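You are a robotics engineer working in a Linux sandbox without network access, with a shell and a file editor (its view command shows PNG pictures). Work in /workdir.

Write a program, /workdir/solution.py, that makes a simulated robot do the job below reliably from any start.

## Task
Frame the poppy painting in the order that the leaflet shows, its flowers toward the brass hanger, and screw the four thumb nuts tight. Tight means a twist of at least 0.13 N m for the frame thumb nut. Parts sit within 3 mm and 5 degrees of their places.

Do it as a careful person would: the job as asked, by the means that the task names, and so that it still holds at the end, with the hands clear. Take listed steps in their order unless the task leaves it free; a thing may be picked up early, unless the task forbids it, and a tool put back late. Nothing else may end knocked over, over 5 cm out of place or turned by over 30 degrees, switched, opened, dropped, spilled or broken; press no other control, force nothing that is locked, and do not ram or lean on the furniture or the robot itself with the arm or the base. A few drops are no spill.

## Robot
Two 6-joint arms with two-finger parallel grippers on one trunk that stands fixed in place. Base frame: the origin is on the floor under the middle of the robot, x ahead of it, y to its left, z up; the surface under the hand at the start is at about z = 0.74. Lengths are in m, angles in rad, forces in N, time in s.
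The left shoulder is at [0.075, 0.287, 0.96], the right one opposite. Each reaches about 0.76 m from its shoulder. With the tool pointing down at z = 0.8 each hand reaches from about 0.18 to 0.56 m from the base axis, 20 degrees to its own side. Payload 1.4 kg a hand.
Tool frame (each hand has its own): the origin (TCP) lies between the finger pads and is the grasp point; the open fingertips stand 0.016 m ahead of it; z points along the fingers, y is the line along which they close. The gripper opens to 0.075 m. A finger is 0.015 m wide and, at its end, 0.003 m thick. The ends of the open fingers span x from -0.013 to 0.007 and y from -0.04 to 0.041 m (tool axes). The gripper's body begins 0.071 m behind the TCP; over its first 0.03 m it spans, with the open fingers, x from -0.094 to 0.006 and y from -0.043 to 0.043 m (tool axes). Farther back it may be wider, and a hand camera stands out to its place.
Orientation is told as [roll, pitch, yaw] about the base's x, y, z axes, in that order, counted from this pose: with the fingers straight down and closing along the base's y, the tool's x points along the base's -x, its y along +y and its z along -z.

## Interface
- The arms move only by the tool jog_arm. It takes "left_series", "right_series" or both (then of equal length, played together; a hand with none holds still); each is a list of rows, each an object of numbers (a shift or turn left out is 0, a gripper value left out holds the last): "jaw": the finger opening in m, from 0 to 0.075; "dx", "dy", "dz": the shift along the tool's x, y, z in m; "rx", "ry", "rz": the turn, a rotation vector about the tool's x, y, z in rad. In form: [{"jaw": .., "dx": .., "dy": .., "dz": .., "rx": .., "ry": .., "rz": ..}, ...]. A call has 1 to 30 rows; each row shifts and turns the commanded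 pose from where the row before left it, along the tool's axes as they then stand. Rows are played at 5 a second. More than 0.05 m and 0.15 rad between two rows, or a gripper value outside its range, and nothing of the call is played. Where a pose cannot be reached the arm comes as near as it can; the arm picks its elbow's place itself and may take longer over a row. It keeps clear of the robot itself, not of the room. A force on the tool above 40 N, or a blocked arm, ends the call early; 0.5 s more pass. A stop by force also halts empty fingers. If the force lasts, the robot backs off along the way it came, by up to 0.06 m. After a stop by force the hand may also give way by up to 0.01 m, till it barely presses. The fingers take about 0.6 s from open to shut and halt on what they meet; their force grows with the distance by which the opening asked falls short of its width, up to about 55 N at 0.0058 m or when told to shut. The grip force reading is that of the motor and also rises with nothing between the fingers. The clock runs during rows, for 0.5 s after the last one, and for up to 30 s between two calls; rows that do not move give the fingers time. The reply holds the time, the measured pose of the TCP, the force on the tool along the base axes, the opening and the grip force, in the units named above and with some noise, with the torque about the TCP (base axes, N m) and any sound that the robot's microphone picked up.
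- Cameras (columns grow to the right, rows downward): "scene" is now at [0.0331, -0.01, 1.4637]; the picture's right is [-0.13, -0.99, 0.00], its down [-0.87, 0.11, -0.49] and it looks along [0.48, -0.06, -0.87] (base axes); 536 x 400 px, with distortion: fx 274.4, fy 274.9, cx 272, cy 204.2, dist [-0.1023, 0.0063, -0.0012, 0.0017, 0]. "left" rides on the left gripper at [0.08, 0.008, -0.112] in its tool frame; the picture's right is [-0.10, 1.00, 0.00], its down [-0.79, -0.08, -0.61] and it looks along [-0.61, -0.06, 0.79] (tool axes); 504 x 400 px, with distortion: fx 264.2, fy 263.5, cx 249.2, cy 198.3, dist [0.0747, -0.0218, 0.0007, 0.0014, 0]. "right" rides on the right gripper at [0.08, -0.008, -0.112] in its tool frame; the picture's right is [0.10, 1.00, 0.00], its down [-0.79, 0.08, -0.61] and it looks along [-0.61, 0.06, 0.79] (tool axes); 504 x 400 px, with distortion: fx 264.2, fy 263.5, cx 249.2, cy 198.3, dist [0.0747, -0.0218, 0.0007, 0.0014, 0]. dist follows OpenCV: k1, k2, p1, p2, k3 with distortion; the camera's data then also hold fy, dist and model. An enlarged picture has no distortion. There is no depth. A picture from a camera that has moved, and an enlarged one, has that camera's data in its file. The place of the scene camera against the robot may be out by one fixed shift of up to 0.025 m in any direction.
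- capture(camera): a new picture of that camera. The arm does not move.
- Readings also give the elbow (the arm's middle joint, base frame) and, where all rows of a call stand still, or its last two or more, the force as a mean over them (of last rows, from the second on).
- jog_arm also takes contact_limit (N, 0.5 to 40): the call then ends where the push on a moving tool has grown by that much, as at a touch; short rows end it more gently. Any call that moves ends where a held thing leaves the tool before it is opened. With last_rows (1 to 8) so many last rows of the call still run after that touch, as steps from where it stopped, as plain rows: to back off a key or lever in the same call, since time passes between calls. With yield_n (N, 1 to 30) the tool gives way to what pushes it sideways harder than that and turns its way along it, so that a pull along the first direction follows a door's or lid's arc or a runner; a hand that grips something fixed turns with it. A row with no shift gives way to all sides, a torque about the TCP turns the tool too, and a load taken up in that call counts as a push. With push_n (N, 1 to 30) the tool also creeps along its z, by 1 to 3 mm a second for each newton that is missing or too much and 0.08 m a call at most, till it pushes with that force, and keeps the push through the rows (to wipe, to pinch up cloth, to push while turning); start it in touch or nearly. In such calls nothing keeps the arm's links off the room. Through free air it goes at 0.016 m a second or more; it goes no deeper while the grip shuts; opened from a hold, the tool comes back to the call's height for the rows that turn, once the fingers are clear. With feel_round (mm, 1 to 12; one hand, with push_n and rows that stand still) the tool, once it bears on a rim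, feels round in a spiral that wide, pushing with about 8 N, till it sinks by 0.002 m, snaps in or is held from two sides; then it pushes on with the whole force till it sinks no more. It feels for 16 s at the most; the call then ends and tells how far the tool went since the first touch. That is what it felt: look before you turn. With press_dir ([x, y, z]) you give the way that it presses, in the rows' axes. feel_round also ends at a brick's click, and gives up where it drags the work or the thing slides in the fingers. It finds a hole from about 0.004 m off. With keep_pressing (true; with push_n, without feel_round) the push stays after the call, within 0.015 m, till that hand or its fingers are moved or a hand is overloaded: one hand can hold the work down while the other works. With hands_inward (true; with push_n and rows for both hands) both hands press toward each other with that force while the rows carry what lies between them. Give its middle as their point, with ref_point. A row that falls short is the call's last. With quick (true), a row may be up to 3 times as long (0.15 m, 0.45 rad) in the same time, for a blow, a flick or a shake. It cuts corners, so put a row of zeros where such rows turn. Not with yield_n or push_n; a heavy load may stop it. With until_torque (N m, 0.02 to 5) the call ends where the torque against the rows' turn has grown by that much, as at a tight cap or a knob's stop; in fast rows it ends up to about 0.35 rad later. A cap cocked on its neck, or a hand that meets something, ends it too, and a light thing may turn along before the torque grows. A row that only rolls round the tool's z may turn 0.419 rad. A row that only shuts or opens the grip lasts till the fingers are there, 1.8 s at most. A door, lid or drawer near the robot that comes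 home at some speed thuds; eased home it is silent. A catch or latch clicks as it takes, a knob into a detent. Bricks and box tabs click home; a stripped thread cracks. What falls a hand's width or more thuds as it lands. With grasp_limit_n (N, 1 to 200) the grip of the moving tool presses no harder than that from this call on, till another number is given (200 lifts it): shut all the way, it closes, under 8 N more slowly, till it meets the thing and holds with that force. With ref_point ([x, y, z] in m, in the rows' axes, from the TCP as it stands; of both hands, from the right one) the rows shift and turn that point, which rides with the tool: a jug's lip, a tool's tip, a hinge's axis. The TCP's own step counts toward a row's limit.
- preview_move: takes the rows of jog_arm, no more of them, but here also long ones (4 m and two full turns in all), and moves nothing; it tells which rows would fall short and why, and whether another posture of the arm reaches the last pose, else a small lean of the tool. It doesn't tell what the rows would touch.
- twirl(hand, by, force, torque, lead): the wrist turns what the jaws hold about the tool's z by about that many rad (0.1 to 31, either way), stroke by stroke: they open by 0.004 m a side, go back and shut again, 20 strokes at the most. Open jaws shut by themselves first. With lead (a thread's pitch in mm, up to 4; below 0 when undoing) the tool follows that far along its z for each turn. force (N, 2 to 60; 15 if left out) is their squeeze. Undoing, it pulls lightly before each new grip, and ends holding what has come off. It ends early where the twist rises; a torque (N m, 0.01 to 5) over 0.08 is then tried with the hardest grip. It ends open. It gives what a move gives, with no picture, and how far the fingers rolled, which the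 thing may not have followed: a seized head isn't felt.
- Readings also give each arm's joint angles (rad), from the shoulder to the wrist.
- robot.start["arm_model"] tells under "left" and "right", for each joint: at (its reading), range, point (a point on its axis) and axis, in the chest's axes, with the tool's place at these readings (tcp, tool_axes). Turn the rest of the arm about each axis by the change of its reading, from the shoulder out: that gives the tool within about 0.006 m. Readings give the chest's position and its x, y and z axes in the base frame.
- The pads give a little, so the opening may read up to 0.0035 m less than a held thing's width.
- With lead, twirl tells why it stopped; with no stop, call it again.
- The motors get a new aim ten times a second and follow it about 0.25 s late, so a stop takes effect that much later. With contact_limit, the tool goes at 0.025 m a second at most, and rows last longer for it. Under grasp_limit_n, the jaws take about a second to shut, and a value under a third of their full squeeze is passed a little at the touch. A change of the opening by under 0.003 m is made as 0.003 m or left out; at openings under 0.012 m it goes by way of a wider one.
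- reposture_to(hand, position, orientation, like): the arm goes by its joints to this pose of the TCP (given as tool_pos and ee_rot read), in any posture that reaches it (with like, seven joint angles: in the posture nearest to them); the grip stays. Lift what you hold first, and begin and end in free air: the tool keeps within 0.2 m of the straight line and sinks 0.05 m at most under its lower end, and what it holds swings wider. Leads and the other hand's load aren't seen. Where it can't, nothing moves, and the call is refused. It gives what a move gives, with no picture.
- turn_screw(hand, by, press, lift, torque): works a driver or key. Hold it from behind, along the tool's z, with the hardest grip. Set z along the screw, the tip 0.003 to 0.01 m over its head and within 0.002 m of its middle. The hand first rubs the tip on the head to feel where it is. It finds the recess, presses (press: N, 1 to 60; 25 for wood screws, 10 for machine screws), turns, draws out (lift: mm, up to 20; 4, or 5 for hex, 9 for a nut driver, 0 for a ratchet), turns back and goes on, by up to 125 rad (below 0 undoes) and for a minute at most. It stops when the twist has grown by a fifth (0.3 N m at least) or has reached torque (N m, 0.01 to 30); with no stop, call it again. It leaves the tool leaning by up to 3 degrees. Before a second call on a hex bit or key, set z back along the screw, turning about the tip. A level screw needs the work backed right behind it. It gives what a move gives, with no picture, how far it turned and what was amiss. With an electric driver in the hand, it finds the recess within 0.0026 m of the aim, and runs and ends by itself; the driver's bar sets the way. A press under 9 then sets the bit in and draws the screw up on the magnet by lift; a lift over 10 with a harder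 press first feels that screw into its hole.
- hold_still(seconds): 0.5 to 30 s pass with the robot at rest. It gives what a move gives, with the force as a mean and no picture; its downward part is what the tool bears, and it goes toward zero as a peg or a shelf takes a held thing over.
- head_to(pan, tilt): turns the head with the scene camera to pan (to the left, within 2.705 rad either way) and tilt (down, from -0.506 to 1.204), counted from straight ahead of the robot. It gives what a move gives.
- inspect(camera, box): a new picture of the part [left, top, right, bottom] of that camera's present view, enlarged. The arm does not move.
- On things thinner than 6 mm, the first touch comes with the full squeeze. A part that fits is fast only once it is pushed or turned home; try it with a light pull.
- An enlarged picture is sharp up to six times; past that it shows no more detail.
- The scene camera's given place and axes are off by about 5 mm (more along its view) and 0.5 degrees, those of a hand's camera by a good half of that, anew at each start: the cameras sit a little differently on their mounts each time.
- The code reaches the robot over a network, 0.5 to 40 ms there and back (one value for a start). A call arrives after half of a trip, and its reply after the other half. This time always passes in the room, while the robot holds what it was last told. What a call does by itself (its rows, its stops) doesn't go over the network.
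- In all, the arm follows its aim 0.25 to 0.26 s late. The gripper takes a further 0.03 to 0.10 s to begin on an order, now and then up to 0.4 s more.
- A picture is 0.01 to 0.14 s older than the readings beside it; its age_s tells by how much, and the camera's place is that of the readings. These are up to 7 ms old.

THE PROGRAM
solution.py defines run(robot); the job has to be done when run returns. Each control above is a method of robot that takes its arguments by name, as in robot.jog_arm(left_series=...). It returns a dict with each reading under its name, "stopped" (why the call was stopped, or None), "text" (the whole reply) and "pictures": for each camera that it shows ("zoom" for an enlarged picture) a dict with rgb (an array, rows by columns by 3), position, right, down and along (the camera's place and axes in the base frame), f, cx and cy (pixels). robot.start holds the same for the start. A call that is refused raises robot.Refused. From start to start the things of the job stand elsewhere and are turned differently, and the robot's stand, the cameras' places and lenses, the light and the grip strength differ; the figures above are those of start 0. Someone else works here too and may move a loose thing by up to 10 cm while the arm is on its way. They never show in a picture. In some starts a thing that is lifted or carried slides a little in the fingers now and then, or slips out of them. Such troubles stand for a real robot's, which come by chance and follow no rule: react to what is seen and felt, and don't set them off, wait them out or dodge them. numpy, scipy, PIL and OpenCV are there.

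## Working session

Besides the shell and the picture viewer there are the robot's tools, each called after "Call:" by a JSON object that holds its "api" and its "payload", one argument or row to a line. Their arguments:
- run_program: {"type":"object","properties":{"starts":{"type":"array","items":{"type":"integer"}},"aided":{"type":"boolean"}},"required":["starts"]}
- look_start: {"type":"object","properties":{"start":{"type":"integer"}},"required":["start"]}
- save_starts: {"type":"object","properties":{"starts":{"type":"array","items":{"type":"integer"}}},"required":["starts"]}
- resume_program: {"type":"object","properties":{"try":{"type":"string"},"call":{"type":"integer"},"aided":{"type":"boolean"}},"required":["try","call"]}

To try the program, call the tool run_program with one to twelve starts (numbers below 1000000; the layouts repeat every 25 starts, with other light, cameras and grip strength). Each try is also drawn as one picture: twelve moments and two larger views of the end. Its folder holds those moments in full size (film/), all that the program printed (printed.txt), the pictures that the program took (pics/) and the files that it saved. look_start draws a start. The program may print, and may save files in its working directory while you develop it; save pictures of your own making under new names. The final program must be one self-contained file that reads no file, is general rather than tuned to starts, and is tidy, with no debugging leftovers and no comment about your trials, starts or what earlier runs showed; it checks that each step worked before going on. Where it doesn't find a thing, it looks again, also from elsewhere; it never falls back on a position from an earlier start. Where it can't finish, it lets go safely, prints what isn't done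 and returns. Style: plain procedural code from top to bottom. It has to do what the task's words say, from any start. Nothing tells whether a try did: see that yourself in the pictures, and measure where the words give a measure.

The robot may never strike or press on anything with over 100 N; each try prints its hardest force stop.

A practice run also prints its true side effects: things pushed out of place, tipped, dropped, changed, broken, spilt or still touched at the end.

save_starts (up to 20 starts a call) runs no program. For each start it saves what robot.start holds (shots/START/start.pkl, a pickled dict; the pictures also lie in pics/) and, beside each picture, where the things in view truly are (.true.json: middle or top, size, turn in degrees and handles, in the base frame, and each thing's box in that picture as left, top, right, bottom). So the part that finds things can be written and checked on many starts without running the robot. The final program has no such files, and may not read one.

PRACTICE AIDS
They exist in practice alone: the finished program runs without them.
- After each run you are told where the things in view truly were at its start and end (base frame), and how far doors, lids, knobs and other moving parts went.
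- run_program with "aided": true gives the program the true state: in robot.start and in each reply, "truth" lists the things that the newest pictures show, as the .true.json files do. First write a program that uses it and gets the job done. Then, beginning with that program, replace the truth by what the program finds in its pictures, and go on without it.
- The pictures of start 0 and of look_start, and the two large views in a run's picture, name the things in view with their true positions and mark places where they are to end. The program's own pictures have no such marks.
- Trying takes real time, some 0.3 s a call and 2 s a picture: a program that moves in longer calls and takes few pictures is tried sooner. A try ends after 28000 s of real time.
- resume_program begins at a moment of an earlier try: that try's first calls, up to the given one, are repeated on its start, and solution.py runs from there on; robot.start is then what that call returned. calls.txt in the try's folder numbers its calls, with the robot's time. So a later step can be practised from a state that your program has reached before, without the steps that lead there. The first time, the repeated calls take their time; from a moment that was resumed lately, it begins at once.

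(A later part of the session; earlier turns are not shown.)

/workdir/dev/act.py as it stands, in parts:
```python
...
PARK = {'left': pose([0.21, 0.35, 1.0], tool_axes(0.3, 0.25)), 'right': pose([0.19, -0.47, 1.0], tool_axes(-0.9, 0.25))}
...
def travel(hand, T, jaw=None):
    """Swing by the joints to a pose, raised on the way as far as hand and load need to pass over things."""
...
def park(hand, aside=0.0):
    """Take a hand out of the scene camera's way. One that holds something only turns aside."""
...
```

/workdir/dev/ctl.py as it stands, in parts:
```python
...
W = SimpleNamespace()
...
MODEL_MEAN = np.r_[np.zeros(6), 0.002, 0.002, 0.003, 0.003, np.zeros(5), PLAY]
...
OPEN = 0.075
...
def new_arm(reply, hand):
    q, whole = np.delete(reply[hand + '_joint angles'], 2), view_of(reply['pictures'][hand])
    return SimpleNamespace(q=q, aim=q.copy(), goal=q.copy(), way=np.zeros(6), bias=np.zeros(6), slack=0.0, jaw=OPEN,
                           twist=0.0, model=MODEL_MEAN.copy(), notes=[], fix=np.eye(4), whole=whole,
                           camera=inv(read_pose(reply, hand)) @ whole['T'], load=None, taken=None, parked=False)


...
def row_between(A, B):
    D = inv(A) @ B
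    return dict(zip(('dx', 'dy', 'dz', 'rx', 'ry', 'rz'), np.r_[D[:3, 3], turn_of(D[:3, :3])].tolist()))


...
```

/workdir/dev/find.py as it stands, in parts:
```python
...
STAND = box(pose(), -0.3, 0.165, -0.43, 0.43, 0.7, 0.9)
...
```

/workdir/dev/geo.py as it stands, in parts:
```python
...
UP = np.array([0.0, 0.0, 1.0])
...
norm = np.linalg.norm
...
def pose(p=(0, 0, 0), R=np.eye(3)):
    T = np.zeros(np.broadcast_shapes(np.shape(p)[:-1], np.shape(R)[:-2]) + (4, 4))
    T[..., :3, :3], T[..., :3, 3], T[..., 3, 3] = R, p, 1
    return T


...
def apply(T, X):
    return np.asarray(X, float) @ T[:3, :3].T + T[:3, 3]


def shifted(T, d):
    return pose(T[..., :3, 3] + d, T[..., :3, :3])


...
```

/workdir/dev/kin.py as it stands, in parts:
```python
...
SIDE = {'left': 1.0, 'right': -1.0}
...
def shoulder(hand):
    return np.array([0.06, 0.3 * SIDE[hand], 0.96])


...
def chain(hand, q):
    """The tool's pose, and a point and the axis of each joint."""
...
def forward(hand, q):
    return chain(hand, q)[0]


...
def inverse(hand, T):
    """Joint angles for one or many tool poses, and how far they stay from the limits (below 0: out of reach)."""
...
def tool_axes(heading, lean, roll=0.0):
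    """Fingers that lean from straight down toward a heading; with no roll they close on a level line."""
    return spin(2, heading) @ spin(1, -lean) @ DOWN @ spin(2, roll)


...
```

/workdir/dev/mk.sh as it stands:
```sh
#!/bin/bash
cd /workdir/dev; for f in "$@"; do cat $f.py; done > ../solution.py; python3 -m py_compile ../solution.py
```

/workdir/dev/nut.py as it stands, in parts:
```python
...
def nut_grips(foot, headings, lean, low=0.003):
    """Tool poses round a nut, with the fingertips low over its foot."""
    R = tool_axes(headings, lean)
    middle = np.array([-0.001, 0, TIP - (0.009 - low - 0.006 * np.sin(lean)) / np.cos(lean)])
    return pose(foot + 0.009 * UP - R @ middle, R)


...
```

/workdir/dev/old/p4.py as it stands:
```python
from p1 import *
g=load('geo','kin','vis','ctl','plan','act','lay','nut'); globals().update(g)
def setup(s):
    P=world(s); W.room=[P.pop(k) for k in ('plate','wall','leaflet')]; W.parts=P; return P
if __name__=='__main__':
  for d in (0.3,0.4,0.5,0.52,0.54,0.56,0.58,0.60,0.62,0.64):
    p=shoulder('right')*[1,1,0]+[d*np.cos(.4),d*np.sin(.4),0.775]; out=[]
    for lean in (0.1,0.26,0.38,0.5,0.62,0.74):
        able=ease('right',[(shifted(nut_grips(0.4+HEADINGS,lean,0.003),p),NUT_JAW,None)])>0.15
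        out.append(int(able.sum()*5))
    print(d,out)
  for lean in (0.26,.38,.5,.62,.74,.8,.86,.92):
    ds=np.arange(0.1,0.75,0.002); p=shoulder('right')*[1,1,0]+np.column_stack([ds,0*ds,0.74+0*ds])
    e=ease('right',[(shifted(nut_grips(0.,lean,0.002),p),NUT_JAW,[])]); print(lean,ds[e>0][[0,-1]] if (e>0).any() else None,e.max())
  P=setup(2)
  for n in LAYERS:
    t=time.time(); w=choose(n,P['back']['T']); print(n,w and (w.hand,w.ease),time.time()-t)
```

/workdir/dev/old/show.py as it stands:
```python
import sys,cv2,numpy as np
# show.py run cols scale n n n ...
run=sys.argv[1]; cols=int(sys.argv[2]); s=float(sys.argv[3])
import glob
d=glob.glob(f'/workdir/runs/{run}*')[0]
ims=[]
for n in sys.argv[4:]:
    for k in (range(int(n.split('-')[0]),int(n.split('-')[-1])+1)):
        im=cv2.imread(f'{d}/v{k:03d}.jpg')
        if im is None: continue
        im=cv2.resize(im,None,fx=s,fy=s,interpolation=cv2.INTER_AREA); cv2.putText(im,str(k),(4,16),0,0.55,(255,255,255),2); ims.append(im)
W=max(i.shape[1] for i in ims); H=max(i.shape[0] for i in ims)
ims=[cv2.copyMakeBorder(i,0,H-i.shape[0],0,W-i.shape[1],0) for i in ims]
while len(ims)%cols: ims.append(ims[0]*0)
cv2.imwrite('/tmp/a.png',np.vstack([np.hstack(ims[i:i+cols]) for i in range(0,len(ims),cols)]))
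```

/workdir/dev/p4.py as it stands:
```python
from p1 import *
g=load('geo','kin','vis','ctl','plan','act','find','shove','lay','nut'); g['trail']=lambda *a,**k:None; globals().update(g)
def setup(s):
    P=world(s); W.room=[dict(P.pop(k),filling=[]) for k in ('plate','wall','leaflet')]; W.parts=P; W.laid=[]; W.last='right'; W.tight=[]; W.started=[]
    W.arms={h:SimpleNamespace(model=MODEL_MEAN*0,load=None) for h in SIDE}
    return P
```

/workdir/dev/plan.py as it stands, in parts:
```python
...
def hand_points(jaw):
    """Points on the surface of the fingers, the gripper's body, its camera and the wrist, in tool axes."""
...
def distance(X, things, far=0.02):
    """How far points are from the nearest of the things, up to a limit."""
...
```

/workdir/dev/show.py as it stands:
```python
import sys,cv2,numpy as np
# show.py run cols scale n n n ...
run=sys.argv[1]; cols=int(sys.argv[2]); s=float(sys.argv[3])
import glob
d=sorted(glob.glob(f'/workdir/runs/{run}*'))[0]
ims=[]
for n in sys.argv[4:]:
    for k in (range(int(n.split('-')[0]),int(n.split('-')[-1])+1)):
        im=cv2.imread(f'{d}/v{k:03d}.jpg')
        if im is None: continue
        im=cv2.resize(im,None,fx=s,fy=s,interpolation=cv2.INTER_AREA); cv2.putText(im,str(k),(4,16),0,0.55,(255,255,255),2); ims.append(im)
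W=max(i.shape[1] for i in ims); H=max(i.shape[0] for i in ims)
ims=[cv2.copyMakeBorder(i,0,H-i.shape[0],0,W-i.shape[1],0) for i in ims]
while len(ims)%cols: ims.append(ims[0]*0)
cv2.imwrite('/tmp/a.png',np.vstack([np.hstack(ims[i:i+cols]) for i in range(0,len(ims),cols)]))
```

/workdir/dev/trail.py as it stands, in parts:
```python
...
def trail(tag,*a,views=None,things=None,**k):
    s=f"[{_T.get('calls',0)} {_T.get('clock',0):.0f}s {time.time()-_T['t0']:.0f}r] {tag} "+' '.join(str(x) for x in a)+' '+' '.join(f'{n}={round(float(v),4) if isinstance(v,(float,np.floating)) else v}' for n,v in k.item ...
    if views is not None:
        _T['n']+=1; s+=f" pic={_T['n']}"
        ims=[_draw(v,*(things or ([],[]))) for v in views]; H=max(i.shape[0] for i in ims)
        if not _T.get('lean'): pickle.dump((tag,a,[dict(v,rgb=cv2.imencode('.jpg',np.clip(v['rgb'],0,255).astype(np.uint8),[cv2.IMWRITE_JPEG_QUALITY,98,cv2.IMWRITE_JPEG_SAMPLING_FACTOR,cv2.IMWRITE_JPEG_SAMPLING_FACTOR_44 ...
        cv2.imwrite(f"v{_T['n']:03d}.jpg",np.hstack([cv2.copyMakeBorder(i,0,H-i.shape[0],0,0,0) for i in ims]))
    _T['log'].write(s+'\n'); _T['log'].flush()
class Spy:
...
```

```bash
cd /workdir/dev && cat > exp24.py <<'E'
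import re
def run(robot):
    robot=Spy(robot)
    vars(W).update(robot=robot, arms={hand: new_arm(robot.start, hand) for hand in SIDE}, parts={}, room=[STAND], last='right')
    h='right'; a=W.arms[h]
    park('left'); travel(h,pose([0.4,-0.3,0.85],tool_axes(0,0.3)),0.04)
    first=True
    for y in (-0.3,-0.12,-0.45):
      for z in (0.76,0.82,0.92):
        for hd,lean in ((0,0.0),(0,0.26),(0,0.6),(-0.8,0.26),(-1.57,0.26),(-1.57,0.5),(1.57,0.26),(1.57,0.7),(0.8,0.5),(2.2,0.26),(-2.2,0.26)):
            poses=[pose([x,y,z],tool_axes(hd,lean)) for x in np.arange(0.39,0.12,-0.01)]
            if inverse(h,poses[0])[1]<0: continue
            P=[forward(h,a.aim)]+poses
            r=robot.preview_move(right_series=[row_between(p,q) for p,q in zip(P,P[1:])])
            if first: trail(r['text'],list(r)); first=False
            m=re.search(r'row (\d+): ([^;]*); short by ([\d.]+)',r['text'])
            if not m: trail(y,z,hd,lean,'none',r['text'][:100]); continue
            T=poses[int(m.group(1))-1]; X=apply(T,hand_points(0.04)); q,mg=inverse(h,T); pts=chain(h,q)[1]
            trail('P',y,z,hd,lean,'x %.3f'%T[0,3],m.group(2)[:40],m.group(3),'dist %.3f'%distance(X,[STAND],0.1).min(),'margin %.2f'%mg,(pts[2:5]*1000).round().ravel())
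E
./mk.sh geo kin vis ctl plan act find shove lay nut trail exp24
```

```text
(no output)
```

Call:
{"api": "run_program", "payload": {
  "starts": [2]
}}

```text
start 2: the program ran to its end; ended at 7 s after 80 calls; force stops 0; side effects: none; picture: runs/034_start2/film.png
truly, at the start (base frame, m): frame back middle [0.482, -0.035, 0.763], turned 86.0 degrees; poppy painting middle [0.473, -0.277, 0.755], turned -102.0 degrees; red window mount middle [0.279, 0.032, 0.755], turned -96.0 degrees; cream window mount middle [0.317, -0.359, 0.755], turned -97.0 degrees; gilt slip middle [0.284, -0.179, 0.755], turned -87.0 degrees; acrylic pane middle [0.308, 0.219, 0.755], turned -71.0 degrees; walnut frame middle [0.496, 0.201, 0.746], turned -77.0 degrees; frame thumb nut middle [0.567, -0.397, 0.746], turned -64.0 degrees; frame thumb nut middle [0.22, -0.294, 0.746], turned -68.0 degrees; frame thumb nut middle [0.596, -0.232, 0.746], turned -95.0 degrees; frame thumb nut middle [0.454, -0.494, 0.746], turned 6.0 degrees; sheet rest middle [0.279, 0.032, 0.747], turned -96.0 degrees; sheet rest middle [0.317, -0.359, 0.747], turned -97.0 degrees; sheet rest middle [0.473, -0.277, 0.747], turned -102.0 degrees; sheet rest middle [0.284, -0.179, 0.747], turned -87.0 degrees; sheet rest middle [0.308, 0.219, 0.747], turned -71.0 degrees
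truly, at the end (base frame, m): frame back middle [0.482, -0.035, 0.763], turned 86.0 degrees; poppy painting middle [0.473, -0.277, 0.755], turned -102.0 degrees; red window mount middle [0.279, 0.032, 0.755], turned -96.0 degrees; cream window mount middle [0.317, -0.359, 0.755], turned -97.0 degrees; gilt slip middle [0.284, -0.179, 0.755], turned -87.0 degrees; acrylic pane middle [0.308, 0.219, 0.755], turned -71.0 degrees; walnut frame middle [0.496, 0.201, 0.746], turned -77.0 degrees; frame thumb nut middle [0.567, -0.397, 0.746], turned -64.0 degrees; frame thumb nut middle [0.22, -0.294, 0.746], turned -68.0 degrees; frame thumb nut middle [0.596, -0.232, 0.746], turned -95.0 degrees; frame thumb nut middle [0.454, -0.494, 0.746], turned 6.0 degrees; sheet rest middle [0.473, -0.277, 0.747], turned -102.0 degrees; sheet rest middle [0.317, -0.359, 0.747], turned -97.0 degrees; sheet rest middle [0.284, -0.179, 0.747], turned -87.0 degrees; sheet rest middle [0.308, 0.219, 0.747], turned -71.0 degrees; blue tin middle [0.448, -0.585, 0.749], turned 2.0 degrees
```

```bash
cd /workdir && sed -n 3p runs/034_start2/trail.txt | cut -c1-700; grep -c . runs/034_start2/trail.txt; grep " P " runs/034_start2/trail.txt | grep body | cut -d']' -f2- | sed 's/the arm would meet the robot.s body//' | cut -c1-60 | paste - - ; grep " P " runs/034_start2/trail.txt | grep -v body | awk '{print $(NF-10)}' | sort | uniq -c | head -3
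```

```text
[3 5s 3r] right hand would fall short: row 20, 21, 22, 23, 24, 25, 26, 27 (row 20: the arm would meet the robot's body; short by 0.006 m and 0.0 rad; no clear posture reaches the last pose from here) ['stopped', 'text', 'right hand would fall short', 'pictures'] 
81
 P -0.3 0.76 0 0.0 x 0.200  0.006 dist -0.036 margin 0.34 [ 	 P -0.3 0.76 0 0.26 x 0.290  0.005 dist 0.000 margin 0.45 [ 
 P -0.3 0.76 0 0.6 x 0.310  0.007 dist -0.007 margin 0.19 [ 	 P -0.3 0.76 -0.8 0.26 x 0.260  0.009 dist -0.008 margin 0.3
 P -0.3 0.76 -1.57 0.26 x 0.200  0.01 dist -0.017 margin 0.1	 P -0.3 0.76 -1.57 0.5 x 0.200  0.01 dist -0.017 margin 0.17
 P -0.3 0.76 1.57 0.26 x 0.200  0.011 dist -0.017 margin 0.1	 P -0.3 0.76 0.8 0.5 x 0.260  0.009 dist -0.022 margin 0.21 
 P -0.3 0.82 0 0.0 x 0.220  0.008 dist 0.024 margin 0.51 [  	 P -0.3 0.82 0 0.26 x 0.230  0.011 dist -0.004 margin 0.33 [
 P -0.3 0.82 0 0.6 x 0.300  0.008 dist -0.017 margin 0.25 [ 	 P -0.3 0.82 -0.8 0.26 x 0.200  0.004 dist -0.018 margin 0.2
 P -0.3 0.82 -1.57 0.26 x 0.200  0.004 dist -0.017 margin 0.	 P -0.3 0.82 -1.57 0.5 x 0.200  0.006 dist -0.017 margin 0.1
 P -0.3 0.82 1.57 0.26 x 0.200  0.004 dist -0.017 margin 0.3	 P -0.3 0.82 0.8 0.5 x 0.210  0.004 dist -0.034 margin 0.18 
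 P -0.3 0.92 0 0.0 x 0.190  0.004 dist 0.019 margin 0.39 [ -	 P -0.3 0.92 0 0.26 x 0.230  0.007 dist 0.062 margin 0.59 [ 
 P -0.3 0.92 0 0.6 x 0.280  0.004 dist 0.053 margin 0.50 [ -	 P -0.3 0.92 -0.8 0.26 x 0.160  0.01 dist 0.002 margin 0.32 
 P -0.3 0.92 -1.57 0.26 x 0.160  0.012 dist 0.002 margin 0.1	 P -0.3 0.92 -1.57 0.5 x 0.160  0.01 dist 0.002 margin 0.05 
 P -0.3 0.92 1.57 0.26 x 0.160  0.012 dist 0.002 margin 0.18	 P -0.3 0.92 0.8 0.5 x 0.180  0.004 dist 0.002 margin 0.37 [
 P -0.12 0.76 0 0.0 x 0.160  0.011 dist -0.036 margin 0.53 [	 P -0.12 0.76 0 0.26 x 0.290  0.005 dist 0.000 margin 0.73 [
 P -0.12 0.76 0 0.6 x 0.310  0.008 dist -0.007 margin 0.52 [	 P -0.12 0.76 -0.8 0.26 x 0.260  0.009 dist -0.008 margin 0.
 P -0.12 0.76 1.57 0.26 x 0.200  0.011 dist -0.017 margin 0.	 P -0.12 0.76 1.57 0.7 x 0.200  0.011 dist -0.017 margin 0.1
 P -0.12 0.76 0.8 0.5 x 0.260  0.009 dist -0.022 margin 0.37	 P -0.12 0.76 2.2 0.26 x 0.240  0.005 dist -0.012 margin 0.6
 P -0.12 0.82 0 0.0 x 0.160  0.013 dist -0.013 margin 0.61 [	 P -0.12 0.82 0 0.26 x 0.170  0.011 dist -0.017 margin 0.51 
 P -0.12 0.82 0 0.6 x 0.300  0.006 dist -0.017 margin 0.56 [	 P -0.12 0.82 -0.8 0.26 x 0.200  0.004 dist -0.018 margin 0.
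 P -0.12 0.82 1.57 0.26 x 0.200  0.004 dist -0.017 margin 0.	 P -0.12 0.82 1.57 0.7 x 0.200  0.01 dist -0.017 margin 0.25
 P -0.12 0.82 0.8 0.5 x 0.210  0.004 dist -0.034 margin 0.32	 P -0.12 0.82 2.2 0.26 x 0.200  0.013 dist -0.022 margin 0.5
 P -0.45 0.76 0 0.0 x 0.160  0.012 dist -0.013 margin 0.43 [	 P -0.45 0.76 0 0.26 x 0.180  0.012 dist -0.016 margin 0.33 
 P -0.45 0.76 0 0.6 x 0.210  0.005 dist -0.012 margin 0.20 [	 P -0.45 0.76 -0.8 0.26 x 0.260  0.009 dist -0.008 margin 0.
 P -0.45 0.76 -1.57 0.26 x 0.200  0.01 dist -0.011 margin 0.	 P -0.45 0.76 -1.57 0.5 x 0.200  0.01 dist -0.017 margin 0.2
 P -0.45 0.76 0.8 0.5 x 0.200  0.011 dist -0.006 margin 0.21	 P -0.45 0.76 -2.2 0.26 x 0.200  0.008 dist -0.006 margin 0.
 P -0.45 0.82 0 0.0 x 0.160  0.012 dist -0.013 margin 0.52 [	 P -0.45 0.82 0 0.26 x 0.170  0.011 dist -0.017 margin 0.41 
 P -0.45 0.82 0 0.6 x 0.190  0.01 dist -0.022 margin 0.29 [ 	 P -0.45 0.82 -0.8 0.26 x 0.150  0.01 dist -0.007 margin 0.3
 P -0.45 0.82 -1.57 0.26 x 0.190  0.011 dist -0.006 margin 0	 P -0.45 0.82 -1.57 0.5 x 0.200  0.006 dist -0.017 margin 0.
 P -0.45 0.82 0.8 0.5 x 0.190  0.01 dist -0.011 margin 0.16 	 P -0.45 0.82 -2.2 0.26 x 0.190  0.005 dist -0.012 margin 0.
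 P -0.45 0.92 -1.57 0.5 x 0.130  0.008 dist 0.021 margin 0.5	
      3 -0.02
      3 -0.03
      1 -0.04
```

```bash
cd /workdir/dev && cat > t20.py <<'E'
from p4 import *
P=setup(2); W.parts={}; W.room=[STAND]; h='right'
q=inverse(h,PARK[h])[0]
W.arms[h]=SimpleNamespace(q=q,aim=q.copy(),goal=q.copy(),way=np.zeros(6),bias=np.zeros(6),slack=0.,jaw=OPEN,model=MODEL_MEAN.copy(),fix=np.eye(4),load=None)
def fol(hand,path,jaw=None):
    for k,q in enumerate(path):
        T=forward(hand,q); X=apply(T,hand_points(0.04)); pts=chain(hand,q)[1]
        print(k+1,(T[:3,3]*1000).round(),q.round(2),'%.3f'%distance(X,[STAND],0.1).min(),'col %.3f'%norm((X-shoulder(h))[X[:,2]>0.89,:2],axis=1).min(),(pts[2:5]*1000).round().ravel())
g['follow']=fol
travel(h,shifted(nut_grips(np.array([0.22,-0.30,0.74]),-1.57,0.5),0.06*UP),0.04)
E
python3 t20.py
```

```text
1 [ 190. -470. 1000.] [-0.92 -0.28  1.97  1.2   1.57 -0.02] 0.095 col 0.090 [  28. -258. 1214.  180. -457. 1244.  191. -471. 1172.]
2 [ 200. -459.  989.] [-0.85 -0.27  2.01  1.18  1.59  0.09] 0.083 col 0.089 [  26. -262. 1214.  192. -450. 1233.  203. -463. 1161.]
3 [ 212. -443.  974.] [-0.75 -0.26  2.06  1.15  1.63  0.24] 0.066 col 0.089 [  25. -267. 1215.  208. -440. 1218.  219. -450. 1145.]
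4 [ 225. -423.  955.] [-0.64 -0.25  2.12  1.11  1.68  0.42] 0.054 col 0.097 [  24. -273. 1216.  226. -424. 1200.  235. -431. 1127.]
5 [ 235. -400.  935.] [-0.52 -0.23  2.19  1.07  1.73  0.62] 0.050 col 0.113 [  24. -280. 1217.  241. -403. 1180.  249. -407. 1106.]
6 [ 242. -376.  914.] [-0.38 -0.22  2.26  1.02  1.78  0.83] 0.051 col 0.132 [  26. -286. 1218.  253. -377. 1159.  258. -379. 1085.]
7 [ 244. -352.  893.] [-0.24 -0.2   2.34  0.97  1.83  1.05] 0.048 col 0.140 [  28. -292. 1219.  260. -350. 1138.  262. -350. 1064.]
8 [ 243. -332.  888.] [-0.11 -0.21  2.37  1.    1.89  1.26] 0.045 col 0.134 [  25. -296. 1218.  261. -322. 1133.  259. -322. 1059.]
9 [ 238. -316.  885.] [ 0.02 -0.23  2.4   1.03  1.94  1.46] 0.039 col 0.128 [  20. -301. 1217.  256. -297. 1129.  252. -297. 1056.]
10 [ 233. -304.  871.] [ 0.13 -0.23  2.46  1.    1.98  1.64] 0.027 col 0.124 [  20. -305. 1217.  248. -275. 1114.  242. -276. 1040.]
11 [ 227. -296.  860.] [ 0.22 -0.23  2.52  0.98  2.02  1.79] 0.012 col 0.117 [  21. -309. 1217.  239. -259. 1101.  231. -261. 1028.]
12 [ 223. -292.  837.] [ 0.29 -0.19  2.6   0.88  2.05  1.9 ] 0.005 col 0.110 [  32. -309. 1219.  231. -248. 1078.  221. -251. 1004.]
13 [ 223. -292.  822.] [ 0.29 -0.14  2.63  0.79  2.05  1.9 ] 0.005 col 0.110 [  44. -305. 1221.  232. -248. 1062.  221. -251.  989.]
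```

```bash
cd /workdir && for s in 2 21 24; do grep -A1 " travel " runs/032_start$s/trail.txt | grep locate | sed -E 's/.*locate (l|r)[a-z]* share=([0-9.]{4})[0-9]* count=([0-9]+) off=\[([^]]*)\].*pic=([0-9]+)/\1 \2 \3 \4 \5/' | awk '{printf "%s%s/%s %d,%d(%s) | ", $1,$2,$3, sqrt($4*$4+$5*$5+$6*$6), sqrt($7*$7+$8*$8+$9*$9),$10}'; echo; echo; done; python3 dev/show.py 032_start2 1 1.4 84 191
```

```text
r0.92/355 3,7(21) | r0.54/194 3,16(29) | r0.90/207 8,11(36) | r0.88/173 5,20(42) | r0.77/254 4,11(52) | r0.84/253 5,9(56) | r0.90/267 2,12(61) | r0.55/71 3,12(66) | r0.66/255 3,14(76) | r0.54/221 7,32(80) | r0.98/204 5,10(85) | r0.52/75 3,12(90) | r0.72/284 4,13(98) | r0.69/287 6,18(102) | r0.80/190 2,9(107) | r0.48/66 5,6(112) | r0.78/301 2,9(120) | r0.79/341 3,12(124) | r0.74/189 0,12(129) | r0.85/187 2,11(135) | r0.72/287 7,38(143) | r0.76/282 2,4(147) | l0.68/187 1,7(152) | [229426s/582r] 0,6(6.1) | l0.83/73 5,5(172) | l0.54/157 4,4(182) | l0.55/131 3,8(187) | r0.86/44 8,16(192) | r0.69/47 3,18(196) | r0.60/57 13,67(197) | r0.44/89 5,35(201) | [309538s/715r] 0,3(1.4) | 

r0.86/247 1,10(21) | r0.90/290 1,8(27) | r0.90/324 3,13(33) | r0.69/265 2,11(37) | l0.78/276 1,8(42) | l0.74/149 2,7(47) | l0.72/313 4,10(53) | l0.76/375 2,16(57) | r0.96/217 1,7(62) | r0.68/113 3,5(67) | r0.22/95 5,48(82) | r0.37/184 2,13(86) | r0.75/413 2,10(91) | r0.64/299 0,8(95) | r0.47/257 4,38(99) | l0.81/247 3,3(104) | l0.87/139 2,3(109) | l0.67/321 2,7(119) | l0.71/366 1,19(123) | r0.70/135 0,4(128) | r0.81/226 3,13(134) | r0.80/329 6,25(140) | r0.77/295 1,19(144) | l0.89/170 5,12(149) | l0.86/70 5,13(155) | l0.50/109 3,20(169) | l0.46/91 1,15(189) | l0.43/92 14,100(193) | l0.66/131 0,12(206) | l0.39/91 12,61(211) | 

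r0.99/170 4,18(21) | r0.75/203 2,7(27) | r0.82/326 2,12(33) | r0.79/311 3,9(37) | r0.83/248 1,1(42) | r0.77/131 1,10(47) | r0.77/135 1,3(61) | r0.76/131 0,1(75) | r0.77/138 1,3(89) | r0.55/268 3,8(98) | r0.55/260 1,6(102) | r0.60/401 1,5(107) | r0.56/293 0,6(112) | r0.58/283 1,5(116) | r0.97/233 1,9(121) | r0.78/143 0,4(127) | r0.70/361 3,8(135) | r0.63/301 3,14(139) | r0.83/198 0,4(144) | r0.70/106 3,10(149) | r0.71/318 5,8(155) | r0.79/347 2,14(159) | r0.80/193 1,11(164) | r0.79/242 3,6(170) | r0.83/370 3,17(178) | r0.73/276 5,19(182) | l0.74/172 6,21(187) | l0.84/218 3,9(199) | l0.83/216 2,4(211) | l0.82/214 1,4(222) | l0.82/214 1,3(234) | l0.92/37 6,34(240) | l0.50/120 3,26(250) | 
```

View /tmp/a.png

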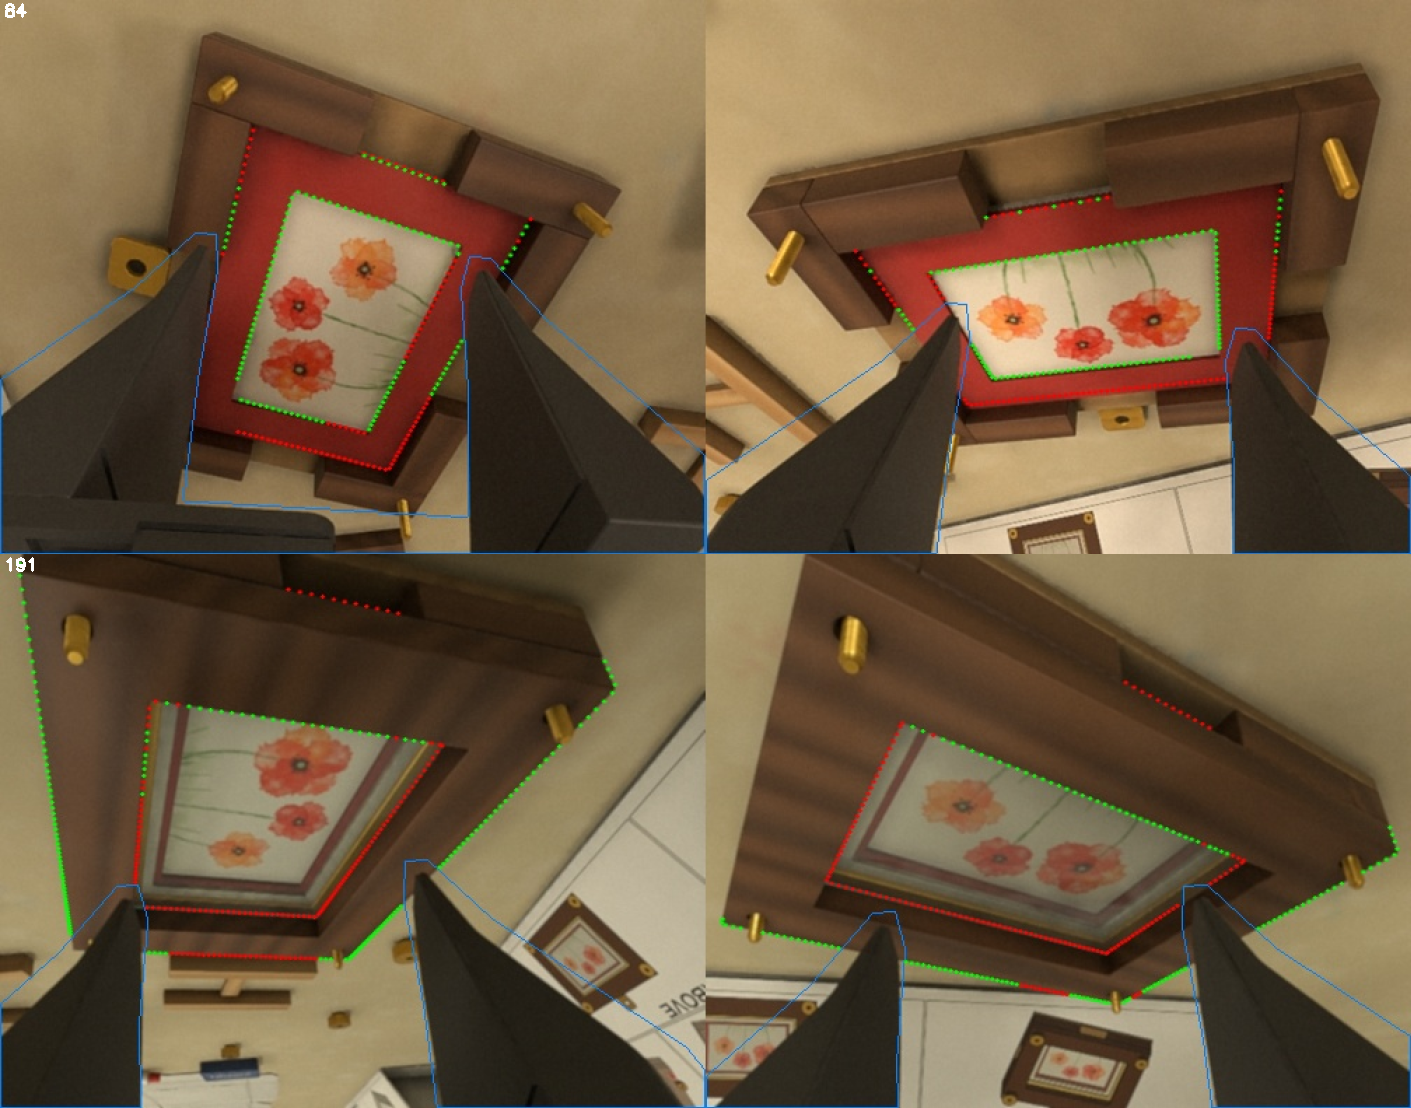

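```bash
cd /workdir/dev && wc -l geo.py kin.py vis.py ctl.py plan.py act.py find.py shove.py lay.py nut.py trail.py main.py; cat mk.sh; cat geo.py kin.py
```

```text
    92 geo.py
    75 kin.py
   387 vis.py
   341 ctl.py
   199 plan.py
   147 act.py
   221 find.py
    77 shove.py
   297 lay.py
   273 nut.py
    60 trail.py
   100 main.py
  2269 total
#!/bin/bash
cd /workdir/dev; for f in "$@"; do cat $f.py; done > ../solution.py; python3 -m py_compile ../solution.py
import functools
import itertools
from types import SimpleNamespace

import cv2
import numpy as np
from scipy import sparse
from scipy.optimize import least_squares
from scipy.sparse.csgraph import dijkstra
from scipy.spatial.transform import Rotation

# ---------------------------------------------------------------- geometry

UP = np.array([0.0, 0.0, 1.0])
DOWN = np.diag([-1.0, 1.0, -1.0])
TABLE = 0.74
norm = np.linalg.norm


def turn(vector):
    return Rotation.from_rotvec(np.array(vector, float)).as_matrix()


def turn_of(R):
    return Rotation.from_matrix(R).as_rotvec()


def rx(a):
    return turn([a, 0, 0])


def ry(a):
    return turn([0, a, 0])


def rz(a):
    return turn([0, 0, a])


def wrap(a, period=2 * np.pi):
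    return (a + period / 2) % period - period / 2


def pose(p=(0, 0, 0), R=np.eye(3)):
    T = np.zeros(np.broadcast_shapes(np.shape(p)[:-1], np.shape(R)[:-2]) + (4, 4))
    T[..., :3, :3], T[..., :3, 3], T[..., 3, 3] = R, p, 1
    return T


def inv(T):
    return np.linalg.inv(T)


def apply(T, X):
    return np.asarray(X, float) @ T[:3, :3].T + T[:3, 3]


def shifted(T, d):
    return pose(T[..., :3, 3] + d, T[..., :3, :3])


def about(point, R, d=0.0):
    """The motion that turns by R about a point and shifts by d."""
    point = np.asarray(point, float)
    return pose(point - R @ point + d, R)


def gap(A, B):
    """Shift and turn, in base axes, that lead from pose A to pose B."""
    return np.r_[B[:3, 3] - A[:3, 3], turn_of(B[:3, :3] @ A[:3, :3].T)]


def blend(A, B, s):
    d = gap(A, B) * s
    return pose(A[:3, 3] + d[:3], turn(d[3:]) @ A[:3, :3])


def yaw_of(T):
    return np.arctan2(T[1, 0], T[0, 0])


def tilt_of(T):
    return np.arccos(np.clip(T[2, 2], -1, 1))


def flat(x, y, z, yaw):
    return pose([x, y, z], rz(yaw))


def ramp(value, low, high):
    return np.clip((value - low) / (high - low), 0, 1).astype(np.float32)


# ---------------------------------------------------------------- the arms

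SIDE = {'left': 1.0, 'right': -1.0}
LIMITS = np.array([[-2.583, 3.019], [-1.535, 2.059], [0.035, 3.054], [-1.535, 1.535], [0.035, 3.106], [-2.059, 2.059]])
UPPER, FORE, FORE_BEND = 0.264, np.hypot(0.06, 0.245), np.arctan2(0.06, 0.245)
WRIST_TO_TCP = np.array([0.044, 0.0, 0.1663])


def shoulder(hand):
    return np.array([0.06, 0.3 * SIDE[hand], 0.96])


def spin(axis, a):
    """Turns about one of the axes, for an angle or an array of angles."""
    i, j = (axis + 1) % 3, (axis + 2) % 3
    R = np.zeros(np.shape(a) + (3, 3))
    R[..., axis, axis] = 1
    R[..., i, i] = R[..., j, j] = np.cos(a)
    R[..., j, i] = np.sin(a)
    R[..., i, j] = -R[..., j, i]
    return R


def chain(hand, q):
    """The tool's pose, and a point and the axis of each joint."""
    m = -SIDE[hand]
    R = spin(2, m * q[0])
    points, axes = [shoulder(hand)], [m * UP]
    p = points[0] + 0.02 * R[:, 0]
    for angle, link in zip(q[1:4], ([0, 0, UPPER], [-0.06, 0, 0.245], [0, 0, 0.074])):
        points.append(p)
        axes.append(R[:, 1])
        R = R @ spin(1, angle)
        p = p + R @ link
    axes.append(m * R[:, 0])
    R = R @ spin(0, m * (q[4] - np.pi / 2)) @ spin(2, m * q[5])
    return pose(p + R @ WRIST_TO_TCP, R), np.array(points + [p, p]), np.array(axes + [m * R[:, 2]])


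def forward(hand, q):
    return chain(hand, q)[0]


def jacobian(hand, q):
    T, points, axes = chain(hand, q)
    return np.vstack([np.cross(axes, T[:3, 3] - points).T, axes.T])


def inverse(hand, T):
    """Joint angles for one or many tool poses, and how far they stay from the limits (below 0: out of reach)."""
    m = -SIDE[hand]
    x, y, z = np.moveaxis(T[..., :3, 3] - T[..., :3, :3] @ WRIST_TO_TCP - shoulder(hand), -1, 0)
    swing = np.arctan2(y, x)
    L = spin(2, -swing) @ T[..., :3, :3]
    side = np.arccos(np.clip(m * L[..., 1, 2], -1, 1))
    pitch = np.arctan2(L[..., 0, 2], L[..., 2, 2]) % (2 * np.pi)
    rest = spin(0, m * (np.pi / 2 - side)) @ spin(1, -pitch) @ L
    u, w = np.hypot(x, y) - 0.02 - 0.074 * np.sin(pitch), z - 0.074 * np.cos(pitch)
    d = np.hypot(u, w)
    elbow = np.arccos(np.clip((d * d - UPPER ** 2 - FORE ** 2) / (2 * UPPER * FORE), -1, 1))
    lean = np.arctan2(u, w) - np.arctan2(FORE * np.sin(elbow), UPPER + FORE * np.cos(elbow))
    q = np.stack([m * swing, lean, elbow + FORE_BEND, pitch - lean - elbow - FORE_BEND, side,
                  m * np.arctan2(rest[..., 1, 0], rest[..., 0, 0])], -1)
    return q, np.minimum(np.minimum(q - LIMITS[:, 0], LIMITS[:, 1] - q).min(-1), 10 * (UPPER + FORE - d))


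def tool_axes(heading, lean, roll=0.0):
    """Fingers that lean from straight down toward a heading; with no roll they close on a level line."""
    return spin(2, heading) @ spin(1, -lean) @ DOWN @ spin(2, roll)


def read_pose(reply, hand):
    return pose(reply[hand + '_tool_pos'], Rotation.from_euler('xyz', reply[hand + '_ee_rot']).as_matrix() @ DOWN)
```

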